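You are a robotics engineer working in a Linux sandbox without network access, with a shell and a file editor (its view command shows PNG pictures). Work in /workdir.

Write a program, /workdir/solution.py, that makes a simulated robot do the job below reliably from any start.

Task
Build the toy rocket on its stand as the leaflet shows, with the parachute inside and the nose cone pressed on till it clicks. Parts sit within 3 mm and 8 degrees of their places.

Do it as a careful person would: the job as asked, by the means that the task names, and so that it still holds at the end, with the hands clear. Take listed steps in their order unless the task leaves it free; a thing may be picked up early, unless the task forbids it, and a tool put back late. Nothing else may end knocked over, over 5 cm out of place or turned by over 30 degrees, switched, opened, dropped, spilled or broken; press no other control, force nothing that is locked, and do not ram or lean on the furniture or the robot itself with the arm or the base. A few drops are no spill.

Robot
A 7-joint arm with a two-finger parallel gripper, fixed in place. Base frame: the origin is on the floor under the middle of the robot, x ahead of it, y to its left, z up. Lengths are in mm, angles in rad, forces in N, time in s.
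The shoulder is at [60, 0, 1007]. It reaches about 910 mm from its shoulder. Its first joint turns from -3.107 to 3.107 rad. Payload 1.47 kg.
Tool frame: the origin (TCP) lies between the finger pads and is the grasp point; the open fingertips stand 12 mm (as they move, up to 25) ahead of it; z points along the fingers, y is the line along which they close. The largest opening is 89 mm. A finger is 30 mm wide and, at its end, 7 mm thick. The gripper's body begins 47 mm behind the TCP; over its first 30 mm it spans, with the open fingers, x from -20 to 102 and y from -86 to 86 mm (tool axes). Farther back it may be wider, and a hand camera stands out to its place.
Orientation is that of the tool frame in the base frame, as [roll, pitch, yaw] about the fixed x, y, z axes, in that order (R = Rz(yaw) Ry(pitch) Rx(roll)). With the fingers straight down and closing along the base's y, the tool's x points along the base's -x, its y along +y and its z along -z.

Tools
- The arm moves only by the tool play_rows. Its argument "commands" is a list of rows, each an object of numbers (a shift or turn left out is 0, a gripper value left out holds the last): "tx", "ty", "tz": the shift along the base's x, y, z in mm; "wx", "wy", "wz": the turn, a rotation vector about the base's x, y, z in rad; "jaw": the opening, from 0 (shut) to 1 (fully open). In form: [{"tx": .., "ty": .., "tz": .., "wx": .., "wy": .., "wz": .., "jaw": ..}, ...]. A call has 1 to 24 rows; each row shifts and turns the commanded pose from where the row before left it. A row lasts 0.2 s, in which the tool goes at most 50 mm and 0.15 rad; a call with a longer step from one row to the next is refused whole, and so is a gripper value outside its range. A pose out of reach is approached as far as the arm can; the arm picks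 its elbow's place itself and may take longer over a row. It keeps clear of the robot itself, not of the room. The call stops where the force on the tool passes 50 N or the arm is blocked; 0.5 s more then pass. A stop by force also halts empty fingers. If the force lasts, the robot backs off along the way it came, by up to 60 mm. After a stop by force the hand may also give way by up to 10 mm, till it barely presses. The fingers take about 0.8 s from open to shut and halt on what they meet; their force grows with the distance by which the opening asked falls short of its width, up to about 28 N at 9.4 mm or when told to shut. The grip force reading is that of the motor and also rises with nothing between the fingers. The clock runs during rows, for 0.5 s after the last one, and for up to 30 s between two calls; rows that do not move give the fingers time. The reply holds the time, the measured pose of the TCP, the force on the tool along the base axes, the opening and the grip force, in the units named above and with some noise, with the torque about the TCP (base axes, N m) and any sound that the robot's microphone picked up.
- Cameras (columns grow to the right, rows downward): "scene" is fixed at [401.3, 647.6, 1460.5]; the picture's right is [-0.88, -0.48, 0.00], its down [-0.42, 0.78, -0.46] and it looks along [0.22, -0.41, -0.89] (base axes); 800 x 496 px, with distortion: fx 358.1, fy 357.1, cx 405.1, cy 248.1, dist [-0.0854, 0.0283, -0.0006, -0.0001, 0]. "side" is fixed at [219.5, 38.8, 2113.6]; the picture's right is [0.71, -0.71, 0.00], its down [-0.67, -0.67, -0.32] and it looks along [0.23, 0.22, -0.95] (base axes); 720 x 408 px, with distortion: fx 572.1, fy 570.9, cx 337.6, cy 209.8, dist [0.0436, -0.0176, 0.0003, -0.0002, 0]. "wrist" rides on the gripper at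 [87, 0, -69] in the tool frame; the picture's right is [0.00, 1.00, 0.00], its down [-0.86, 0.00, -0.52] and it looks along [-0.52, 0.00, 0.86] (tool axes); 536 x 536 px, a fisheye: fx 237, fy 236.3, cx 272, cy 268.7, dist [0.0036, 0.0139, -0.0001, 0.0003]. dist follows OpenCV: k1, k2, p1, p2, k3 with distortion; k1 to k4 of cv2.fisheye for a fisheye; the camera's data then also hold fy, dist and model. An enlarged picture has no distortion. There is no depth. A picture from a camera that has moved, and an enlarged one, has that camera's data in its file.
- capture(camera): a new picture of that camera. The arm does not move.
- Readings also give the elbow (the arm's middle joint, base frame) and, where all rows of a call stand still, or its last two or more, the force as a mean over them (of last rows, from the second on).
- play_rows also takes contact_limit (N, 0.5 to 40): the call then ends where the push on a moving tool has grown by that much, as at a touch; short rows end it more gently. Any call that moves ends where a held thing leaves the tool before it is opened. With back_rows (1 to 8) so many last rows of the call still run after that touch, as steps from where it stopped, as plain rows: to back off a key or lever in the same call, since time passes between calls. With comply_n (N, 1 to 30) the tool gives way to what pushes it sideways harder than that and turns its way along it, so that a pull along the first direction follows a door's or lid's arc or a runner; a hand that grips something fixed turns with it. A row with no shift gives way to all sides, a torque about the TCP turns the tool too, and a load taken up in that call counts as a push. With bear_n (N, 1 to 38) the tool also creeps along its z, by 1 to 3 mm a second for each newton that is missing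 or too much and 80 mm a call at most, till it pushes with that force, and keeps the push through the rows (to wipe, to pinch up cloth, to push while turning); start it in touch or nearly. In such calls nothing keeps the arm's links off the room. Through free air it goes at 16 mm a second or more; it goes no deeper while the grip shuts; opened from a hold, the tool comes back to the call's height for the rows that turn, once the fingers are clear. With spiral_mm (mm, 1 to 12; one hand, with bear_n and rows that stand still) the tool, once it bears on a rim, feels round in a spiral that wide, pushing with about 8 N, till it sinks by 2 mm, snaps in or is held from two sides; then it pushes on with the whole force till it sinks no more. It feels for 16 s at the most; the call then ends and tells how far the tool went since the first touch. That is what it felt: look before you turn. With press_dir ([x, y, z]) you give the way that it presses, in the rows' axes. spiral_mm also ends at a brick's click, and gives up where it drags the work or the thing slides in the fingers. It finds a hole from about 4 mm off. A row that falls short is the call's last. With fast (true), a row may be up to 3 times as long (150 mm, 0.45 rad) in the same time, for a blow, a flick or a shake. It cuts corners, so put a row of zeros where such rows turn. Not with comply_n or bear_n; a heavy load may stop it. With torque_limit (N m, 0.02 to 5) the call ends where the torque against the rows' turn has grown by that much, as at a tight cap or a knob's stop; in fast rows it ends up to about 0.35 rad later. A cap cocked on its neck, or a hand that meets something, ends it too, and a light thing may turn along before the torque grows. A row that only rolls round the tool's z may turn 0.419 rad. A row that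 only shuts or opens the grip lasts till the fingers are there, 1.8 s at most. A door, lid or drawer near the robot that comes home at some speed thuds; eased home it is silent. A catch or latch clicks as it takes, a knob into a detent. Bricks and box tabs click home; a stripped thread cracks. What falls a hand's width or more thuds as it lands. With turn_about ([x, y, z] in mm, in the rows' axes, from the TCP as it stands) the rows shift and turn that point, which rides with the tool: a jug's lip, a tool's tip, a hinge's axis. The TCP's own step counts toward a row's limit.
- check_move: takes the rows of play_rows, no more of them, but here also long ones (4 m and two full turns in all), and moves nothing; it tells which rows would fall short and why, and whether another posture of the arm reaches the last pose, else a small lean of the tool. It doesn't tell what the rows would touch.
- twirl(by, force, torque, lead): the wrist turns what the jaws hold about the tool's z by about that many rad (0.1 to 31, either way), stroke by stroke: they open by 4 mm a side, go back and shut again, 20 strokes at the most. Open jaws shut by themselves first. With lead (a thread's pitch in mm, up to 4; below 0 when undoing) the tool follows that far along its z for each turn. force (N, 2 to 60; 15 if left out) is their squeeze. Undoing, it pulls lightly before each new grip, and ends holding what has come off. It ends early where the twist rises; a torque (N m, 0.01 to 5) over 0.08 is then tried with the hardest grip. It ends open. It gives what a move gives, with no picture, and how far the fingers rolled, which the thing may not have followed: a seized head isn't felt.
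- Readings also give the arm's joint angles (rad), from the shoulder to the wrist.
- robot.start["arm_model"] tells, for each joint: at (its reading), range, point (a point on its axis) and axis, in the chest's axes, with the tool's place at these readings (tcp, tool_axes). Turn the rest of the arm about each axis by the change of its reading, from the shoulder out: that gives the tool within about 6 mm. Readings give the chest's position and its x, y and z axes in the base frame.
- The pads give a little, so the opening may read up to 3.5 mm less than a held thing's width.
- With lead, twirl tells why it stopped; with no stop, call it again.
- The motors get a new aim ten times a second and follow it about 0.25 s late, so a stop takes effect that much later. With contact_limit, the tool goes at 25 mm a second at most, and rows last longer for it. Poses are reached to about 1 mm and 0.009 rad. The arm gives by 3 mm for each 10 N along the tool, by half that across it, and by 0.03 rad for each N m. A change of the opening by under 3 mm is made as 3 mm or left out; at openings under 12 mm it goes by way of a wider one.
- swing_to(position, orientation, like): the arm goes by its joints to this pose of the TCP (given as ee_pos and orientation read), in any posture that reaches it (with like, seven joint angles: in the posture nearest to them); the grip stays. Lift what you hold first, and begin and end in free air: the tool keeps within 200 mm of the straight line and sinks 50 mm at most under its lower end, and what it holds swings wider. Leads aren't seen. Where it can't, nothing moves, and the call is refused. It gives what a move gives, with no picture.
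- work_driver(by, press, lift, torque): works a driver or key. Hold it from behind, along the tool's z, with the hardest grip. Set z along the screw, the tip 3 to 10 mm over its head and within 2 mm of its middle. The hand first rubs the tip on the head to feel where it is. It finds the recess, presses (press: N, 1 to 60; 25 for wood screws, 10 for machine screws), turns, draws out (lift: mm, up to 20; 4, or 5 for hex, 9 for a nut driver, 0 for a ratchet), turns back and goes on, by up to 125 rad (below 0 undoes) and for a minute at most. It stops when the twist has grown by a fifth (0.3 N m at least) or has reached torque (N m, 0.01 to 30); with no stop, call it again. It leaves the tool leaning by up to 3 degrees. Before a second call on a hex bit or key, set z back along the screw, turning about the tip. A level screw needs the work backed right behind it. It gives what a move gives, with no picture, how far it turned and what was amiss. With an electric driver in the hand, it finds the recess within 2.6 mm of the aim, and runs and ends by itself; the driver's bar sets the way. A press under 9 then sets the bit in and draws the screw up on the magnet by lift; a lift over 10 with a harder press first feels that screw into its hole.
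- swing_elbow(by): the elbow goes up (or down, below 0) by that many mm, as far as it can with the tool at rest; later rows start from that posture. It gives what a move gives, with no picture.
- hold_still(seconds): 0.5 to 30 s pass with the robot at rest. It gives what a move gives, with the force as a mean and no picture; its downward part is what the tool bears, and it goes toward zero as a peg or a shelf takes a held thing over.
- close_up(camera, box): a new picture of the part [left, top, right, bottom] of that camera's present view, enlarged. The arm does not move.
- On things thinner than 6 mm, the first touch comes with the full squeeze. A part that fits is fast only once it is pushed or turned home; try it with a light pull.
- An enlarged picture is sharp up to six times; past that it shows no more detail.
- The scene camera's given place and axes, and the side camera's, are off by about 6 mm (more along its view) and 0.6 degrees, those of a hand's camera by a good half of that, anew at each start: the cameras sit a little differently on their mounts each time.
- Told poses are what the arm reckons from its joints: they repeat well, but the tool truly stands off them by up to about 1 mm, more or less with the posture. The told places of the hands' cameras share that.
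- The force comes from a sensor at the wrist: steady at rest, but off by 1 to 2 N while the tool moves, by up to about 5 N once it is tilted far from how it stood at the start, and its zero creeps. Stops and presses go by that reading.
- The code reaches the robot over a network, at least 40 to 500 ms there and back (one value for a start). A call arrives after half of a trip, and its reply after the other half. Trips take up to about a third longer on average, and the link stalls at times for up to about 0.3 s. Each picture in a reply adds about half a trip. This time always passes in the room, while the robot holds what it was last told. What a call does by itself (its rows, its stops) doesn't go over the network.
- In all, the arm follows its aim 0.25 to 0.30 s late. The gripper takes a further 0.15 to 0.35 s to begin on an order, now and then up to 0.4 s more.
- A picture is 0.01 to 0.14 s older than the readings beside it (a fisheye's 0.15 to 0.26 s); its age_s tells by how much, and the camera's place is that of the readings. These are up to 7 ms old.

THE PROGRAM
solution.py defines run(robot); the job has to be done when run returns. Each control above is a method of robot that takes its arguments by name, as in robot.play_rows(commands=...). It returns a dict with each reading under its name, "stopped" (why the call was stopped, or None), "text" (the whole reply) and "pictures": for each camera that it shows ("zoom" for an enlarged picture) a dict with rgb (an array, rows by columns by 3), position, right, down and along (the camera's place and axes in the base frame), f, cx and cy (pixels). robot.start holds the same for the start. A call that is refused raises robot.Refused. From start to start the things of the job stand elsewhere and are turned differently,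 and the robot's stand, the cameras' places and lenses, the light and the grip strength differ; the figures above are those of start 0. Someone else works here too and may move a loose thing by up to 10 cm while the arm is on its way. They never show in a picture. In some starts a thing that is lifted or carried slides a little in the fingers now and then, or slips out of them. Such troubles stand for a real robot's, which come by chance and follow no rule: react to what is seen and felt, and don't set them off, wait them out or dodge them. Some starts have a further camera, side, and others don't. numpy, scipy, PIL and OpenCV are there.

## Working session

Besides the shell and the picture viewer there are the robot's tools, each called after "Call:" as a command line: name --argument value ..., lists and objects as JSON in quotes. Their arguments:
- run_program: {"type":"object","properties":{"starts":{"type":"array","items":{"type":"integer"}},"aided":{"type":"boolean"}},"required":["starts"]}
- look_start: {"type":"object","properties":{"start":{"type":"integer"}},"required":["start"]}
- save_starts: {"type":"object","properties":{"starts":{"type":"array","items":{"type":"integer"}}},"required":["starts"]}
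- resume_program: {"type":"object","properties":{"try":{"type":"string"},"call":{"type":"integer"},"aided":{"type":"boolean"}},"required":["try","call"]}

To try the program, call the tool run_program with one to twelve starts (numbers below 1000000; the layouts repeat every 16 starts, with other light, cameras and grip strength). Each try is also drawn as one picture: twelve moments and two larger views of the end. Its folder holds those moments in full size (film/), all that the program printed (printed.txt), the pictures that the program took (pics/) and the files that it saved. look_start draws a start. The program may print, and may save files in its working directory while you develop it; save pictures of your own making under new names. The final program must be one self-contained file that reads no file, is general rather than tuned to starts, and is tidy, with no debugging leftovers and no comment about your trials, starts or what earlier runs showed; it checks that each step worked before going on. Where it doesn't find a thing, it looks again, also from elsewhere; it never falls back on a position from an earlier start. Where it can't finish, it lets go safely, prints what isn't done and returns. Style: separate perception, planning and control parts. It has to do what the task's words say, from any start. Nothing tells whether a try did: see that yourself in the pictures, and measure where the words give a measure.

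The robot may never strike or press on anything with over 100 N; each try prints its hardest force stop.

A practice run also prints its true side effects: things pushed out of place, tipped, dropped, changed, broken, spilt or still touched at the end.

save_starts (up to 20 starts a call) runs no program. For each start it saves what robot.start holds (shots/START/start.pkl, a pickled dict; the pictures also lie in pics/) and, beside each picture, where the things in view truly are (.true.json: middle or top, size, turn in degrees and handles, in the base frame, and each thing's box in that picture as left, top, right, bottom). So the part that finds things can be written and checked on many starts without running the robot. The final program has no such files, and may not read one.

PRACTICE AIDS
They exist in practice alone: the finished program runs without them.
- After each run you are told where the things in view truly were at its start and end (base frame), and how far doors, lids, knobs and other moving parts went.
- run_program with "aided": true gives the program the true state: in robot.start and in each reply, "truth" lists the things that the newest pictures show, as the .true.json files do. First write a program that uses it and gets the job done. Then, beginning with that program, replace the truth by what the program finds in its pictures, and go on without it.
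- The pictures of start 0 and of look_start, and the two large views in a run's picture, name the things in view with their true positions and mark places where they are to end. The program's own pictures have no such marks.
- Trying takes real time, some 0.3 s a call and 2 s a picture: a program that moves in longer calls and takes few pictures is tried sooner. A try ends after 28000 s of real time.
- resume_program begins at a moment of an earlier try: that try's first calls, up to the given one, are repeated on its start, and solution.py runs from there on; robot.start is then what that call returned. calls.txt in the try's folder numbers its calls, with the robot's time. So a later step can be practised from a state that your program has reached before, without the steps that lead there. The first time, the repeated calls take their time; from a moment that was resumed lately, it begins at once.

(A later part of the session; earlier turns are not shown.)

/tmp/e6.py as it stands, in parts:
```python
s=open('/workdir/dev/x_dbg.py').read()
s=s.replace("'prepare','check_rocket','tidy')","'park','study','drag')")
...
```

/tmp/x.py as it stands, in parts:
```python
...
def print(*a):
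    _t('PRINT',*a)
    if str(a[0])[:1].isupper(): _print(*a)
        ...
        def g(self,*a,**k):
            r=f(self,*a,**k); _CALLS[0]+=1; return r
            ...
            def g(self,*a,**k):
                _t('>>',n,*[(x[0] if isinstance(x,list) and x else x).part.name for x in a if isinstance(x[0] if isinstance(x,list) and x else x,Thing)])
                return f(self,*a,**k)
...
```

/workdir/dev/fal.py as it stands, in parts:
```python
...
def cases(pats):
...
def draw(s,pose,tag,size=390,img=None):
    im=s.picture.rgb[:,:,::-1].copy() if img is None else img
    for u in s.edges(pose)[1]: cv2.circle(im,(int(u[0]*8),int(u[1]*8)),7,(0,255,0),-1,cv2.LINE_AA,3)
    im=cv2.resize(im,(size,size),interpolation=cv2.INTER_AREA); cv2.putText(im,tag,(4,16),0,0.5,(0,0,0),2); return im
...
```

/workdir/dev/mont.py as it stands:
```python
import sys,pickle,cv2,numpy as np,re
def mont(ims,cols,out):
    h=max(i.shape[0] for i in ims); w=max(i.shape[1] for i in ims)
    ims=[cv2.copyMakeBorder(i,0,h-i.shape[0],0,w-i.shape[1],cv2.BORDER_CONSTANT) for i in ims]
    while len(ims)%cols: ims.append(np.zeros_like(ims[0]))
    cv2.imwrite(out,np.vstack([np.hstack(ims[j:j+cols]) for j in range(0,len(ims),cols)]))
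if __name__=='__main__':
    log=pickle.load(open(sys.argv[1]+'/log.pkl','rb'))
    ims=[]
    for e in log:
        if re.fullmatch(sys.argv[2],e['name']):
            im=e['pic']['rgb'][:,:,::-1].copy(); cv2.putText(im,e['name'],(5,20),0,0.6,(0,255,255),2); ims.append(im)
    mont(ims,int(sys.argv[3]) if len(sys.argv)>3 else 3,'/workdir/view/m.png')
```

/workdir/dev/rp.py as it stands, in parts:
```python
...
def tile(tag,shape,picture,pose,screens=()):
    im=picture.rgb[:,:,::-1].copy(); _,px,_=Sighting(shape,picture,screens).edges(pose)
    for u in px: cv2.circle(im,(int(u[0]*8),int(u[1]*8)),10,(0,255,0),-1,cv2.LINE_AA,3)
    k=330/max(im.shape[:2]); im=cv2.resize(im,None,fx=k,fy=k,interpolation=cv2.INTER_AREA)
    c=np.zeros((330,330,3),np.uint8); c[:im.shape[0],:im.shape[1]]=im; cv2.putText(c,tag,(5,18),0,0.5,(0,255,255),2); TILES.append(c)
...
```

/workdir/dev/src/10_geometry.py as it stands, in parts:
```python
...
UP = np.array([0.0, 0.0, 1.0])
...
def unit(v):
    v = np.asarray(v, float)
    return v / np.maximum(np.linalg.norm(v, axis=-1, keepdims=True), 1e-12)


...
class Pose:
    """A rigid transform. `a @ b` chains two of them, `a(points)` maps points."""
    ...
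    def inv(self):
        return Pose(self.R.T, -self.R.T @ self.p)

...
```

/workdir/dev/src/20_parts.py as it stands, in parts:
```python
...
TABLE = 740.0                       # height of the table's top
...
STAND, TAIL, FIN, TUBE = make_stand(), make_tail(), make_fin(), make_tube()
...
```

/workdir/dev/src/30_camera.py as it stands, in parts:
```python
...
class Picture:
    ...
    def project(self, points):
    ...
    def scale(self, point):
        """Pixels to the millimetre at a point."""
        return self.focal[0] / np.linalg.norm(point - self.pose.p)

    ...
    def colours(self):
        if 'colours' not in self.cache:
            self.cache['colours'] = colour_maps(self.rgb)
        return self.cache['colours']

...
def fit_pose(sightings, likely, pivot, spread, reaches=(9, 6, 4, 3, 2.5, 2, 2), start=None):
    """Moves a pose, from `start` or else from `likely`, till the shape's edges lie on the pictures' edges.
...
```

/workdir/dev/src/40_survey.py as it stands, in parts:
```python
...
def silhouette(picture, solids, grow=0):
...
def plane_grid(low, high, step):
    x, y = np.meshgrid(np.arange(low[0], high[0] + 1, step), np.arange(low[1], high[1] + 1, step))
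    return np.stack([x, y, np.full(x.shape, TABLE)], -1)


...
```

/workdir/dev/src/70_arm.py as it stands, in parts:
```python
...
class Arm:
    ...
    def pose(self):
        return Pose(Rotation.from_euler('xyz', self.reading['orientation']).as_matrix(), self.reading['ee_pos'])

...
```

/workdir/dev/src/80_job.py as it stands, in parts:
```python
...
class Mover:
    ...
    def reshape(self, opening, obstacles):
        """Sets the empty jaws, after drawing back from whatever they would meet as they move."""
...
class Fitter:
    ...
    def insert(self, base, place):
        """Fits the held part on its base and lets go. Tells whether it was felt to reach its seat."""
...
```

Call:
run_program --starts '[1,3,5,9,10,14]' --aided true

```text
start 1: the program ran to its end; ended at 948 s after 595 calls; force stops 0; side effects: none; picture: runs/043_start1/film.png
truly, at the start (base frame, mm): rocket stand middle [426.0, 325.0, 768.0], turned -51.0 degrees; tail section middle [332.0, 397.0, 776.0], turned 64.0 degrees; rocket fin middle [538.0, 145.0, 778.0], turned -49.0 degrees; rocket fin middle [587.0, 187.0, 778.0], turned -49.0 degrees; rocket fin middle [594.0, 82.0, 778.0], turned -49.0 degrees; rocket fin middle [642.0, 124.0, 778.0], turned -49.0 degrees; body tube middle [342.0, 571.0, 787.0], turned 151.0 degrees; rolled parachute middle [226.0, 427.0, 771.0], turned 74.0 degrees; nose cone middle [245.0, 522.0, 759.0], turned -64.0 degrees; fin holder middle [589.0, 136.0, 752.0], turned -49.0 degrees
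truly, at the end (base frame, mm): rocket stand middle [426.0, 325.0, 768.0], turned -51.0 degrees; tail section middle [426.0, 325.0, 802.0], turned 40.0 degrees; rocket fin middle [449.0, 297.0, 795.0], turned -50.0 degrees; rocket fin middle [398.0, 302.0, 795.0], turned -140.0 degrees; rocket fin middle [403.0, 353.0, 795.0], turned 130.0 degrees; rocket fin middle [454.0, 349.0, 796.0], turned 40.0 degrees; body tube middle [342.0, 571.0, 787.0], turned 151.0 degrees; rolled parachute middle [226.0, 427.0, 771.0], turned 74.0 degrees; nose cone middle [245.0, 522.0, 759.0], turned -64.0 degrees; leaflet middle [626.0, 458.0, 873.0], turned -59.0 degrees; fin holder middle [590.0, 136.0, 752.0], turned -49.0 degrees
Trying again: the fin was DROPPED
Trying again: the fin was DROPPED
Trying again: the fin was DROPPED
Trying again: the fin was DROPPED
Not fitted: body tube, parachute, nose cone

start 3: the program ran to its end; ended at 971 s after 607 calls; force stops 0; side effects: none; picture: runs/043_start3/film.png
truly, at the start (base frame, mm): rocket stand middle [473.0, 423.0, 768.0], turned 48.0 degrees; tail section middle [246.0, 431.0, 776.0], turned -156.0 degrees; rocket fin middle [505.0, 101.0, 778.0], turned -50.0 degrees; rocket fin middle [555.0, 142.0, 778.0], turned -50.0 degrees; rocket fin middle [559.0, 37.0, 778.0], turned -50.0 degrees; rocket fin middle [608.0, 77.0, 778.0], turned -50.0 degrees; body tube middle [338.0, 542.0, 787.0], turned 72.0 degrees; rolled parachute middle [590.0, 253.0, 771.0], turned -138.0 degrees; nose cone middle [379.0, 341.0, 759.0], turned -12.0 degrees
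truly, at the end (base frame, mm): rocket stand middle [473.0, 423.0, 768.0], turned 48.0 degrees; tail section middle [473.0, 423.0, 802.0], turned -132.0 degrees; rocket fin middle [498.0, 450.0, 796.0], turned 48.0 degrees; rocket fin middle [447.0, 448.0, 796.0], turned 137.0 degrees; rocket fin middle [500.0, 399.0, 795.0], turned -42.0 degrees; rocket fin middle [449.0, 397.0, 795.0], turned -132.0 degrees; body tube middle [338.0, 542.0, 787.0], turned 72.0 degrees; rolled parachute middle [590.0, 253.0, 771.0], turned -139.0 degrees; nose cone middle [379.0, 341.0, 759.0], turned -12.0 degrees; fin holder middle [556.0, 90.0, 752.0], turned -50.0 degrees
Trying again: the tail section is not where it was
Trying again: the fin was DROPPED
Trying again: the fin was DROPPED
Trying again: the fin was DROPPED
Trying again: the fin was DROPPED
Not fitted: body tube, parachute, nose cone

start 5: the program ran to its end; ended at 1776 s after 623 calls; force stops 0; side effects: none; picture: runs/043_start5/film.png
truly, at the start (base frame, mm): rocket stand middle [474.0, 331.0, 768.0], turned -142.0 degrees; tail section middle [383.0, 604.0, 776.0], turned 114.0 degrees; rocket fin middle [516.0, 25.0, 778.0], turned -25.0 degrees; rocket fin middle [542.0, 83.0, 778.0], turned -25.0 degrees; rocket fin middle [592.0, -10.0, 778.0], turned -25.0 degrees; rocket fin middle [619.0, 49.0, 778.0], turned -25.0 degrees; body tube middle [407.0, 464.0, 787.0], turned 100.0 degrees; rolled parachute middle [662.0, 252.0, 771.0], turned 134.0 degrees; nose cone middle [365.0, 262.0, 759.0], turned 131.0 degrees; fin holder middle [566.0, 37.0, 752.0], turned -25.0 degrees
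truly, at the end (base frame, mm): rocket stand middle [474.0, 331.0, 768.0], turned -142.0 degrees; tail section middle [474.0, 331.0, 802.0], turned 129.0 degrees; rocket fin middle [710.0, 285.0, 761.0], turned -41.0 degrees; rocket fin middle [497.0, 303.0, 795.0], turned -51.0 degrees; rocket fin middle [451.0, 359.0, 795.0], turned 129.0 degrees; rocket fin middle [446.0, 308.0, 795.0], turned -141.0 degrees; body tube middle [407.0, 464.0, 787.0], turned 100.0 degrees; rolled parachute middle [571.0, 231.0, 771.0], turned -151.0 degrees; nose cone middle [365.0, 262.0, 759.0], turned 131.0 degrees; fin holder middle [566.0, 37.0, 752.0], turned -24.0 degrees
Trying again: the tail section is not where it was
Trying again: the fin was DROPPED
Trying again: the fin was DROPPED
Trying again: the fin was DROPPED
Trying again: the fin was DROPPED
Trying again: the fingers did not close on the parachute
Trying again: the fin could not be gripped where it was
Trying again: the fin could not be gripped where it was
Trying again: the fin could not be gripped where it was
Trying again: the fin could not be gripped where it was
Trying again: the fin could not be gripped where it was
Trying again: the fin could not be gripped where it was
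Trying again: the fin could not be gripped where it was
Trying again: the fin could not be gripped where it was
Trying again: the fin could not be gripped where it was
Trying again: the fin could not be gripped where it was
Trying again: the fin could not be gripped where it was
Trying again: the fin could not be gripped where it was
Trying again: the fin could not be gripped where it was
Trying again: the fin could not be gripped where it was
Trying again: the fin could not be gripped where it was
Trying again: the fin could not be gripped where it was
Trying again: the fin could not be gripped where it was
Trying again: the fin could not be gripped where it was
Trying again: the fin could not be gripped where it was
Trying again: the fin could not be gripped where it was
Trying again: the fin could not be gripped where it was
Trying again: the fin could not be gripped where it was
Trying again: the fin could not be gripped where it was
Trying again: the fin could not be gripped where it was
Giving up: the fin could not be gripped where it was
Not fitted: fin, body tube, parachute, nose cone

start 9: the program ran to its end; ended at 4888 s after 1781 calls; force stops 0; side effects: none; picture: runs/043_start9/film.png
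truly, at the start (base frame, mm): rocket stand middle [598.0, 228.0, 768.0], turned -166.0 degrees; tail section middle [311.0, 374.0, 776.0], turned 8.0 degrees; rocket fin middle [722.0, 44.0, 778.0], turned -60.0 degrees; rocket fin middle [777.0, 76.0, 778.0], turned -60.0 degrees; rocket fin middle [763.0, -29.0, 778.0], turned -60.0 degrees; rocket fin middle [819.0, 3.0, 778.0], turned -60.0 degrees; body tube middle [357.0, 438.0, 787.0], turned -126.0 degrees; rolled parachute middle [492.0, 553.0, 771.0], turned 12.0 degrees; nose cone middle [511.0, 361.0, 759.0], turned -85.0 degrees
truly, at the end (base frame, mm): rocket stand middle [594.0, 230.0, 768.0], turned -162.0 degrees; tail section middle [591.0, 222.0, 825.0], turned 18.0 degrees; rocket fin middle [603.0, 190.0, 812.0], turned -72.0 degrees; rocket fin middle [478.0, 364.0, 766.0], turned -139.0 degrees; rocket fin middle [558.0, 211.0, 814.0], turned -159.0 degrees; rocket fin middle [452.0, 261.0, 766.0], turned -146.0 degrees; body tube middle [357.0, 438.0, 787.0], turned -126.0 degrees; rolled parachute middle [492.0, 553.0, 771.0], turned 12.0 degrees; nose cone middle [433.0, 578.0, 760.0], turned -98.0 degrees
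Trying again: the fin was DROPPED
Trying again: a move was stopped: stopped in row 10: the force on the tool changed by as much as was asked; the commanded pose now lies on the row's line, as far along as the tool got
Trying again: the fin is not where it was
Trying again: the fin was DROPPED
Trying again: the fin was DROPPED
Trying again: a move was stopped: stopped in row 10: the force on the tool changed by as much as was asked; the commanded pose now lies on the row's line, as far along as the tool got
Trying again: the fin slipped out of the fingers
Trying again: the fin is not where it was
Trying again: the fin is not where it was
Trying again: the fingers did not close on the fin
Trying again: a move was stopped: stopped in row 11: the force on the tool changed by as much as was asked; the commanded pose now lies on the row's line, as far along as the tool got
Trying again: the fingers did not close on the fin
Trying again: a move was stopped: stopped in row 11: the force on the tool changed by as much as was asked; the commanded pose now lies on the row's line, as far along as the tool got
Trying again: the fingers did not close on the fin
Trying again: the fingers did not close on the fin
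Trying again: the fin could not be gripped where it was
Trying again: a move was stopped: stopped in row 8: the force on the tool changed by as much as was asked; the commanded pose now lies on the row's line, as far along as the tool got
Trying again: a move was stopped: stopped in row 7: the force on the tool changed by as much as was asked; the commanded pose now lies on the row's line, as far along as the tool got
Trying again: the fin was DROPPED
Trying again: the fin slipped out of the fingers
Trying again: the fin slipped out of the fingers
Trying again: the fin slipped out of the fingers
Trying again: the fin slipped out of the fingers
Trying again: the fin did not go into its slot
Trying again: a move was stopped: stopped in row 8: the force on the tool changed by as much as was asked; the commanded pose now lies on the row's line, as far along as the tool got
Trying again: the fin did not go into its slot
Trying again: the fin slipped out of the fingers
Trying again: the fin has slid in the fingers
Trying again: the tail section is not where it was
Giving up: the tail section is not where it was
Not fitted: fin, fin, body tube, parachute, nose cone

start 10: the program ran to its end; ended at 1106 s after 610 calls; force stops 0; side effects: none; picture: runs/043_start10/film.png
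truly, at the start (base frame, mm): rocket stand middle [405.0, 414.0, 768.0], turned -115.0 degrees; tail section middle [261.0, 459.0, 776.0], turned -151.0 degrees; rocket fin middle [633.0, 332.0, 778.0], turned -62.0 degrees; rocket fin middle [690.0, 361.0, 778.0], turned -62.0 degrees; rocket fin middle [672.0, 257.0, 778.0], turned -62.0 degrees; rocket fin middle [728.0, 287.0, 778.0], turned -62.0 degrees; body tube middle [317.0, 573.0, 787.0], turned -154.0 degrees; rolled parachute middle [599.0, 215.0, 771.0], turned 100.0 degrees; nose cone middle [569.0, 415.0, 759.0], turned 161.0 degrees; fin holder middle [680.0, 310.0, 752.0], turned -62.0 degrees
truly, at the end (base frame, mm): rocket stand middle [405.0, 414.0, 768.0], turned -115.0 degrees; tail section middle [405.0, 413.0, 802.0], turned 156.0 degrees; rocket fin middle [420.0, 447.0, 796.0], turned 67.0 degrees; rocket fin middle [372.0, 428.0, 795.0], turned 156.0 degrees; rocket fin middle [439.0, 399.0, 796.0], turned -24.0 degrees; rocket fin middle [390.0, 380.0, 795.0], turned -114.0 degrees; body tube middle [317.0, 573.0, 787.0], turned -154.0 degrees; rolled parachute middle [596.0, 213.0, 771.0], turned 102.0 degrees; nose cone middle [569.0, 415.0, 759.0], turned 161.0 degrees
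Trying again: the fin was DROPPED
Trying again: the fin was DROPPED
Trying again: the fin was DROPPED
Trying again: the fin was DROPPED
Trying again: the fin could not be gripped where it was
Not fitted: body tube, parachute, nose cone

start 14: the program ran to its end; ended at 815 s after 507 calls; force stops 0; side effects: none; picture: runs/043_start14/film.png
truly, at the start (base frame, mm): rocket stand middle [438.0, 527.0, 768.0], turned -30.0 degrees; tail section middle [556.0, 288.0, 776.0], turned 172.0 degrees; rocket fin middle [636.0, 214.0, 778.0], turned -53.0 degrees; rocket fin middle [687.0, 252.0, 778.0], turned -53.0 degrees; rocket fin middle [686.0, 147.0, 778.0], turned -53.0 degrees; rocket fin middle [737.0, 185.0, 778.0], turned -53.0 degrees; body tube middle [184.0, 424.0, 787.0], turned -148.0 degrees; rolled parachute middle [590.0, 423.0, 771.0], turned 168.0 degrees; nose cone middle [369.0, 383.0, 759.0], turned -155.0 degrees
truly, at the end (base frame, mm): rocket stand middle [438.0, 527.0, 768.0], turned -30.0 degrees; tail section middle [438.0, 526.0, 802.0], turned -121.0 degrees; rocket fin middle [469.0, 508.0, 795.0], turned -31.0 degrees; rocket fin middle [407.0, 545.0, 795.0], turned 149.0 degrees; rocket fin middle [457.0, 557.0, 796.0], turned 58.0 degrees; rocket fin middle [419.0, 495.0, 795.0], turned -121.0 degrees; body tube middle [184.0, 424.0, 787.0], turned -148.0 degrees; rolled parachute middle [591.0, 423.0, 771.0], turned 167.0 degrees; nose cone middle [369.0, 383.0, 759.0], turned -155.0 degrees
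Trying again: the fin was DROPPED
Trying again: the fin was DROPPED
Trying again: the fin was DROPPED
Trying again: the fin was DROPPED
Not fitted: body tube, parachute, nose cone
```

```bash
cd /workdir; grep -nE "^>> (locate|study|pick|insert|nudge|put_down)|fallen|grip |PRINT [A-Z]" runs/043_start9/trace.txt | cut -c1-100 | grep -v ">> study\|>> pick" | head -90
```

```text
48:  grip tail S 0/0 r450
59:>> insert stand
101:  grip fin S 18/18 r759
118:PRINT Trying again: the fin was DROPPED
133:>> locate fin
143:  fallen o025 fin share 0.37 centre [752.6, 76.7, 772.1] up [-0.16, 0.4, 0.9] 40s
149:  fallen o027 fin share 0.35 centre [752.8, 76.7, 771.9] up [-0.1, 0.39, 0.91] 32s
167:  fallen o032 fin share 0.43 centre [752.5, 76.9, 772.5] up [0.92, -0.34, -0.17] 38s
177:  fallen o035 fin share 0.40 centre [752.0, 78.4, 768.5] up [0.95, -0.23, -0.21] 16s
178:  grip fin S 6/6 r722
187:PRINT Trying again: a move was stopped: stopped in row 10: the force on the tool changed by as m
208:  fallen o040 fin share 0.33 centre [761.4, 72.2, 763.0] up [-0.62, -0.72, -0.32] 17s
209:>> locate fin
219:  fallen o043 fin share 0.34 centre [761.9, 72.3, 762.4] up [-0.63, -0.72, -0.31] 18s
225:  fallen o045 fin share 0.34 centre [762.3, 73.3, 764.7] up [-0.62, -0.69, -0.36] 31s
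239:  fallen o049 fin share 0.26 centre [759.5, 77.6, 776.6] up [-0.51, 0.68, 0.53] 21s
249:  fallen o052 fin share 0.37 centre [761.2, 71.9, 762.1] up [-0.62, -0.74, -0.26] 14s
259:  fallen o055 fin share 0.36 centre [760.9, 73.9, 766.9] up [-0.19, 0.72, -0.67] 27s
260:>> locate fin
270:  fallen o058 fin share 0.83 centre [777.2, 76.0, 778.1] up [-0.01, -0.05, 1.0] 22s
271:  grip fin S 6/6 r721
278:PRINT Trying again: the fin is not where it was
299:  fallen o063 fin share 0.36 centre [760.9, 72.7, 764.0] up [-0.62, -0.72, -0.31] 19s
300:>> locate fin
310:  fallen o066 fin share 0.35 centre [761.7, 72.2, 761.8] up [-0.63, -0.73, -0.28] 20s
316:  fallen o068 fin share 0.38 centre [759.5, 74.1, 768.6] up [-0.11, 0.68, -0.72] 20s
330:  fallen o072 fin share 0.34 centre [761.8, 72.4, 763.5] up [-0.58, -0.72, -0.38] 18s
344:  fallen o076 fin share 0.35 centre [761.2, 71.8, 762.9] up [-0.61, -0.74, -0.29] 23s
345:>> locate fin
355:  fallen o079 fin share 0.34 centre [761.7, 71.5, 762.3] up [-0.57, -0.78, -0.27] 38s
361:  fallen o081 fin share 0.34 centre [762.4, 72.9, 763.0] up [-0.64, -0.69, -0.34] 28s
375:  fallen o085 fin share 0.31 centre [760.3, 78.6, 779.2] up [-0.62, 0.53, 0.58] 24s
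389:  fallen o089 fin share 0.37 centre [761.1, 74.1, 766.6] up [-0.22, 0.71, -0.67] 17s
390:  grip fin S 6/6 r703
406:PRINT Trying again: the fin was DROPPED
421:>> locate fin
431:  fallen o095 fin share 0.83 centre [709.6, 140.1, 743.2] up [-0.05, -1.0, 0.03] 15s
432:>> locate fin
442:  fallen o098 fin share 0.41 centre [752.7, 77.4, 771.7] up [0.93, -0.32, -0.2] 42s
448:  fallen o100 fin share 0.39 centre [751.1, 78.4, 771.7] up [-0.2, 0.36, 0.91] 19s
466:  fallen o105 fin share 0.39 centre [753.4, 77.4, 771.8] up [0.93, -0.32, -0.16] 26s
476:  fallen o108 fin share 0.37 centre [752.9, 77.7, 772.0] up [-0.14, 0.4, 0.91] 26s
482:  fallen o110 fin share 0.36 centre [751.2, 78.4, 769.5] up [-0.3, 0.3, 0.91] 24s
488:  grip fin E51 8/90 r664
505:>> put_down
543:>> locate fin
553:  fallen o119 fin share 0.39 centre [752.7, 77.4, 772.1] up [0.93, -0.32, -0.2] 19s
563:  fallen o122 fin share 0.39 centre [751.2, 78.2, 772.2] up [-0.19, 0.36, 0.91] 18s
581:  fallen o127 fin share 0.39 centre [752.8, 78.2, 771.3] up [-0.13, 0.4, 0.91] 18s
587:  fallen o129 fin share 0.35 centre [758.4, 69.0, 758.0] up [-0.74, 0.38, -0.56] 18s
593:  grip fin E48 58/32 r469
619:>> put_down
651:>> locate fin
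661:  fallen o138 fin share 0.40 centre [753.0, 77.8, 772.1] up [0.93, -0.32, -0.19] 21s
667:  fallen o140 fin share 0.40 centre [751.3, 78.2, 771.8] up [-0.2, 0.36, 0.91] 20s
685:  fallen o145 fin share 0.36 centre [752.9, 77.9, 772.4] up [-0.14, 0.4, 0.91] 25s
695:  fallen o148 fin share 0.33 centre [750.7, 78.2, 770.0] up [-0.26, 0.35, 0.9] 22s
701:  grip fin S 0/0 r465
716:PRINT Trying again: the fin was DROPPED
731:>> locate fin
742:  fallen o156 fin share 0.80 centre [523.0, 305.2, 742.5] up [-0.06, -1.0, -0.0] 19s
743:>> locate fin
753:  fallen o159 fin share 0.42 centre [751.7, 77.9, 771.6] up [-0.19, 0.38, 0.91] 21s
759:  fallen o161 fin share 0.39 centre [751.3, 78.1, 771.5] up [-0.2, 0.36, 0.91] 19s
769:  fallen o164 fin share 0.34 centre [421.9, 587.5, 761.5] up [0.2, 0.92, 0.34] 21s
775:  fallen o166 fin share 0.28 centre [426.1, 571.8, 765.8] up [-0.15, 0.92, -0.37] 22s
793:  fallen o171 fin share 0.36 centre [425.2, 572.0, 760.7] up [-0.03, -0.99, -0.1] 18s
799:  fallen o173 fin share 0.33 centre [429.1, 584.2, 768.5] up [0.16, -0.99, 0.06] 17s
805:>> locate nose cone
814:  fallen o179 nose cone share 0.69 centre [430.9, 577.9, 761.4] up [0.81, -0.57, -0.12] 8s
815:  grip fin E51 3/90 r554
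834:>> put_down
870:>> locate fin
880:  fallen o186 fin share 0.43 centre [752.6, 77.4, 770.9] up [0.93, -0.31, -0.2] 24s
890:  fallen o189 fin share 0.36 centre [751.3, 78.0, 772.1] up [-0.16, 0.36, 0.92] 23s
908:  fallen o194 fin share 0.38 centre [751.6, 78.9, 768.8] up [0.93, -0.26, -0.25] 22s
914:  grip fin E48 58/32 r535
943:>> put_down
981:>> locate fin
991:  fallen o203 fin share 0.39 centre [752.7, 78.1, 771.9] up [-0.18, 0.4, 0.9] 21s
1001:  fallen o206 fin share 0.36 centre [751.3, 78.0, 771.9] up [-0.17, 0.34, 0.92] 18s
1015:  fallen o210 fin share 0.42 centre [752.9, 77.8, 773.0] up [0.93, -0.32, -0.16] 18s
1025:  fallen o213 fin share 0.38 centre [751.6, 77.3, 768.8] up [0.91, -0.28, -0.3] 14s
1031:  grip fin S 0/0 r536
1042:>> insert tail section
1088:>> locate fin
1098:  fallen o225 fin share 0.44 centre [752.4, 77.7, 772.7] up [0.93, -0.33, -0.18] 18s
1108:  fallen o228 fin share 0.33 centre [752.0, 78.1, 772.1] up [-0.16, 0.37, 0.91] 19s
1126:  fallen o233 fin share 0.35 centre [752.0, 78.0, 768.0] up [-0.25, 0.3, 0.92] 16s
1127:  grip fin S 6/6 r722
```

```bash
cd /workdir; cat dev/ov.py; grep -nE "fallen|grip |PRINT [A-Z]|nudge" runs/043_start5/trace.txt | cut -c1-100 | sed -n 14,34p
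```

```text
import sys,cv2,glob
from mont import mont
ims=[]; run=None
for a in sys.argv[1:]:
    if '_' in a: run=a; continue
    im=cv2.imread(f'/workdir/runs/{run}/o{int(a):03d}.jpg'); im=cv2.resize(im,(400,400),interpolation=cv2.INTER_AREA) if len(sys.argv)>8 else im
    cv2.putText(im,f'{run[-2:]}:{a}',(5,im.shape[0]-8),0,0.5,(255,255,255),1); ims.append(im)
mont(ims,min(3,len(ims)) if len(sys.argv)<=8 else 4,'/workdir/view/m.png')
417:  grip fin S 18/18 r761
497:  grip fin S 0/0 r490
513:PRINT Trying again: the fin was DROPPED
538:  fallen o077 fin share 0.89 centre [663.0, 271.7, 766.5] up [0.0, -0.0, 1.0] 19s
544:  grip fin S 0/0 r457
559:PRINT Trying again: the fin was DROPPED
596:  fallen o088 fin share 0.41 centre [712.2, 285.9, 756.4] up [-0.06, -1.0, -0.01] 39s
602:  fallen o090 fin share 0.43 centre [711.6, 287.6, 754.7] up [-0.04, -0.98, 0.18] 29s
612:  fallen o093 fin share 0.30 centre [353.0, 253.7, 779.2] up [-0.02, 0.0, 1.0] 24s
623:  grip para S 0/0 r655
636:PRINT Trying again: the fingers did not close on the parachute
674:  fallen o106 fin share 0.36 centre [712.8, 288.0, 756.4] up [-0.12, -0.99, 0.03] 19s
680:  fallen o108 fin share 0.39 centre [711.5, 285.3, 755.6] up [-0.12, -0.99, -0.04] 27s
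690:  fallen o111 fin share 0.16 centre [357.9, 263.3, 764.3] up [-0.65, 0.0, -0.76] 21s
701:  grip para S 0/0 r655
740:PRINT Trying again: the fin could not be gripped where it was
763:  fallen o122 fin share 0.88 centre [669.5, 249.7, 743.5] up [-0.04, 1.0, 0.02] 26s
774:  fallen o125 fin share 0.42 centre [668.3, 252.9, 752.5] up [-0.12, 0.99, -0.1] 23s
784:  fallen o128 fin share 0.36 centre [710.5, 288.7, 754.6] up [-0.1, -1.0, 0.03] 16s
790:  fallen o130 fin share 0.53 centre [713.7, 290.8, 744.5] up [-0.06, -0.99, 0.13] 16s
801:  grip fin E48 58/32 r658
```

```bash
cd /workdir/dev; python3 ov.py 043_start9 25 26 40 41 58 59 043_start5 88 89 122 123 130 131
```

```text
(no output)
```

View /workdir/view/m.png

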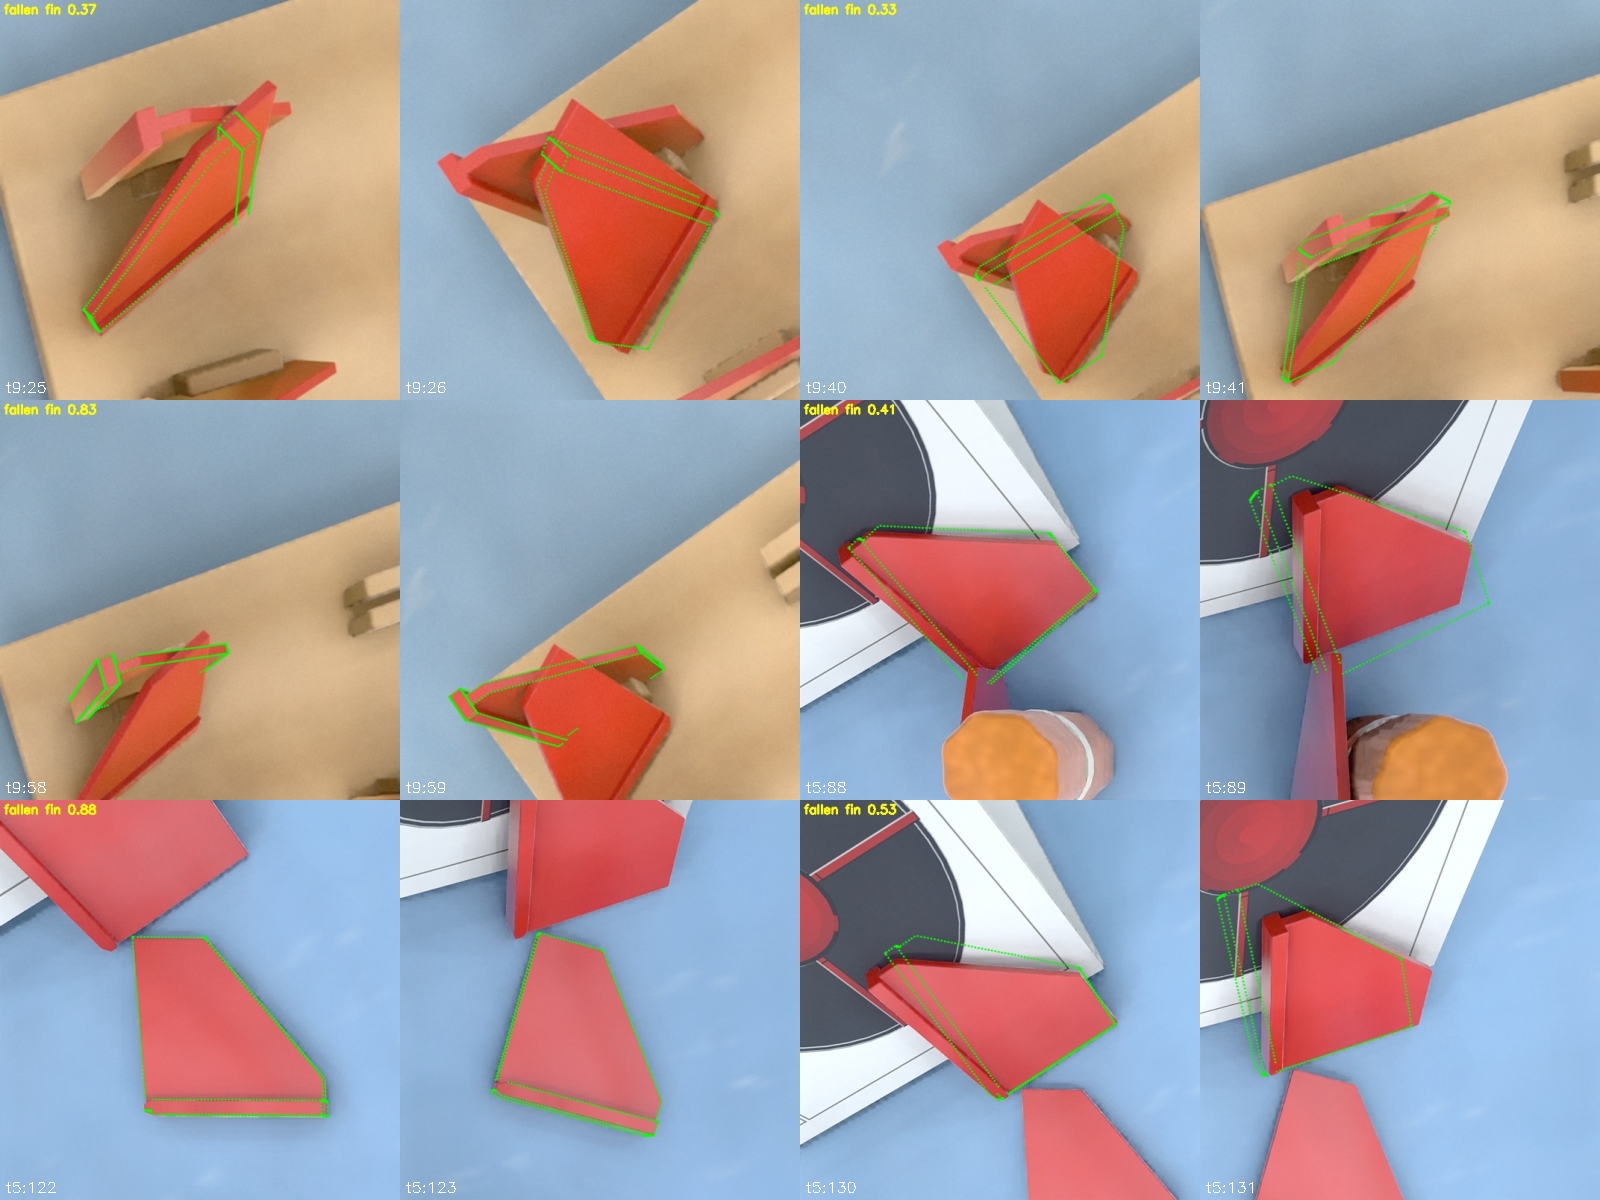

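```bash
pkill -f t_fal2; sleep 1; pkill -f t_fal2; cd /workdir/dev; cat /tmp/f0.txt | cut -c1-70 | tail -n +5; cat > p_plate.py <<'E'
from fal import *
from numpy.lib.stride_tricks import sliding_window_view
OUT=np.array([(0,0),(47.5,0),(47.5,19.65),(10.45,51.2),(0,51.2)])
def rims(inn=2.5,out=4.5,gap=8):
    I,O=[],[]
    for a,b in zip(OUT,np.roll(OUT,-1,0)):
        n=max(1,round(np.linalg.norm(b-a)/gap)); t=(np.arange(n)+.5)/n; pts=a+t[:,None]*(b-a); d=unit(b-a); nn=np.array([d[1],-d[0]])
        I+=list(pts-inn*nn); O+=list(pts+out*nn)
    f=lambda q: np.insert(np.array(q),1,0,axis=1)-FIN.centre
    return f(I),f(O)
TURNS=Rotation.random(20000,0)
def plate_guesses(point,pictures,solids,count=30,step=2.0,reach=12,inn=2.5,out=4.5,nms=0.3):
    inner,outer=rims(inn,out); M=TURNS.as_matrix(); level=TABLE+20
    probes=np.r_[inner,outer]@M.transpose(0,2,1); lows=(M[:,2]@(FIN.corners-FIN.centre).T).min(1)
    grid=plane_grid(point[:2]-110,point[:2]+110,step)+UP*20
    flats=[]
    for p in pictures:
        red=p.colours()['red']*np.where(silhouette(p,solids,2),0.5,1)
        red=cv2.GaussianBlur(red.astype(np.float32),(0,0),p.scale(point))
        flats.append((100*cv2.remap(red,p.project(grid).astype(np.float32),None,cv2.INTER_LINEAR,borderValue=0.3)).astype(np.int16))
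    res=[]
    for floor in (TABLE,TABLE+13):
        centres=np.c_[np.tile(point[:2],(len(M),1)),floor-lows]; total=np.zeros((len(M),2*reach+1,2*reach+1),np.int16)
        pts=probes+centres[:,None]
        for p,flat in zip(pictures,flats):
            eye=p.pose.p; cast=eye+(pts-eye)*(level-eye[2])/(pts[...,2:]-eye[2])
            uv=np.clip(np.round((cast[...,:2]-grid[0,0,:2])/step).astype(int)-reach,0,len(flat)-2*reach-1); W=sliding_window_view(flat,total.shape[1:])
            for k in range(uv.shape[1]):
                if k<len(inner): total+=W[uv[:,k,1],uv[:,k,0]]
                else: total-=W[uv[:,k,1],uv[:,k,0]]
        t=total.reshape(len(M),-1); b=t.argmax(1); v,u=np.unravel_index(b,total.shape[1:])
        res.append((t.max(1),centres+step*np.c_[u-reach,v-reach,0*u]))
    w=np.argmax([r[0] for r in res],0); sc=np.choose(w,[r[0] for r in res]).astype(float); C=np.where(w[:,None],res[1][1],res[0][1]); G=[]
    for _ in range(count):
        k=int(np.argmax(sc)); G.append((Pose(M[k],C[k])@Pose(None,-FIN.centre),sc[k]/(200*len(inner))))
        sc[((TURNS*TURNS[k].inv()).magnitude()<nms)&(np.linalg.norm(C-C[k],axis=1)<12)]=-1e9
    return G
def refine(S,g,sched=(24,18,12,9,6,4,3,2.5,2,2)):
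    return fit_pose(S,g,Pose(g.R,g(FIN.centre)),[6,6,6,.15,.15,.15],sched)
if __name__=='__main__':
    ims=[]
    for d in cases(sys.argv[1:]):
        t=time.time(); c=Pose(*d['pose'])(FIN.centre); G=plate_guesses(c,[s.picture for s in d['S']],d['sol']); t1=time.time()-t
        F=[refine(d['S'],g) for g,_ in G]; k=int(np.argmax([f[1] for f in F])); p,sh=F[k]
        print(d['name'],'%.2f'%sh,'rank',k,'sc %.2f/%.2f'%(G[k][1],G[0][1]),p(FIN.centre).round(0),p.R[2].round(2),'err %.1f'%np.linalg.norm(p(FIN.corners)-G[k][0](FIN.corners),axis=1).max(),'good',sum(f[1]>sh-.08 for f in F),'%.0f+%.0fs'%(t1,time.time()-t-t1),flush=True)
        ims+=[draw(s,p,d['name']+' %.2f'%sh) for s in d['S']]
    mont(ims[:16],4,'/workdir/view/m.png')
E
python3 p_plate.py 043_start9:25 043_start9:40 043_start9:98 043_start5:88 043_start5:130 021_start2:60 022_start3:61 028_start10:94
```

```text
025_start33/o017 fin diff 6.2 share 0.57 0.95 [641. 124. 782.] [-0.09 
025_start33/o025 fin diff 6.4 share 0.61 0.93 [642. 124. 782.] [-0.1  
025_start33/o080 fin diff 6.6 share 0.61 0.95 [641. 123. 782.] [-0.1  
025_start40/o022 fin diff 6.7 share 0.56 0.73 [735. -60. 785.] [-0.08 
028_start10/o049 fin diff 27.6 share 0.40 0.75 [583. 259. 753.] [-0.22
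028_start10/o058 fin diff 89.2 share 0.28 0.65 [612. 264. 752.] [-0.13
028_start10/o076 fin diff 89.1 share 0.45 0.78 [613. 265. 754.] [-0.31
028_start10/o094 fin diff 72.4 share 0.33 0.87 [580. 258. 754.] [ 0.58
028_start10/o111 fin diff 15.7 share 0.52 0.65 [582. 257. 748.] [-0.13
029_start5/o074 fin diff 76.1 share 0.25 0.87 [294. 397. 771.] [-0.58 
032_start70/o138 nose diff 1.7 share 0.75 0.76 [406. 495. 759.] [ 0.99
032_start74/o036 fin diff 4.7 share 0.54 0.91 [690. 362. 781.] [-0.02 
220 compared
043/9:025 0.80 rank 0 sc 0.64/0.64 [757.  77. 776.] [ 0.89 -0.47  0.  ] err 9.4 good 2 2+3s
043/9:040 0.77 rank 20 sc 0.55/0.79 [758.  78. 776.] [ 0.91 -0.42  0.  ] err 23.4 good 2 2+3s
043/9:098 0.83 rank 0 sc 0.73/0.73 [758.  78. 776.] [ 0.9  -0.45  0.  ] err 6.0 good 1 2+2s
043/5:088 0.86 rank 6 sc 0.55/0.70 [711. 283. 761.] [-0.02 -0.65  0.76] err 13.0 good 3 1+2s
043/5:130 0.76 rank 0 sc 0.70/0.70 [709. 283. 762.] [-0.02 -0.64  0.77] err 4.4 good 1 2+2s
021/2:060 0.88 rank 6 sc 0.27/0.31 [508. 273. 750.] [-0.38  0.92 -0.05] err 24.5 good 3 2+2s
022/3:061 0.92 rank 0 sc 0.61/0.61 [623. 182. 746.] [-0.18  0.98 -0.08] err 9.2 good 4 2+2s
028/10:094 0.90 rank 6 sc 0.75/0.82 [584. 256. 745.] [-0.04  1.    0.08] err 33.7 good 9 2+2s
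```

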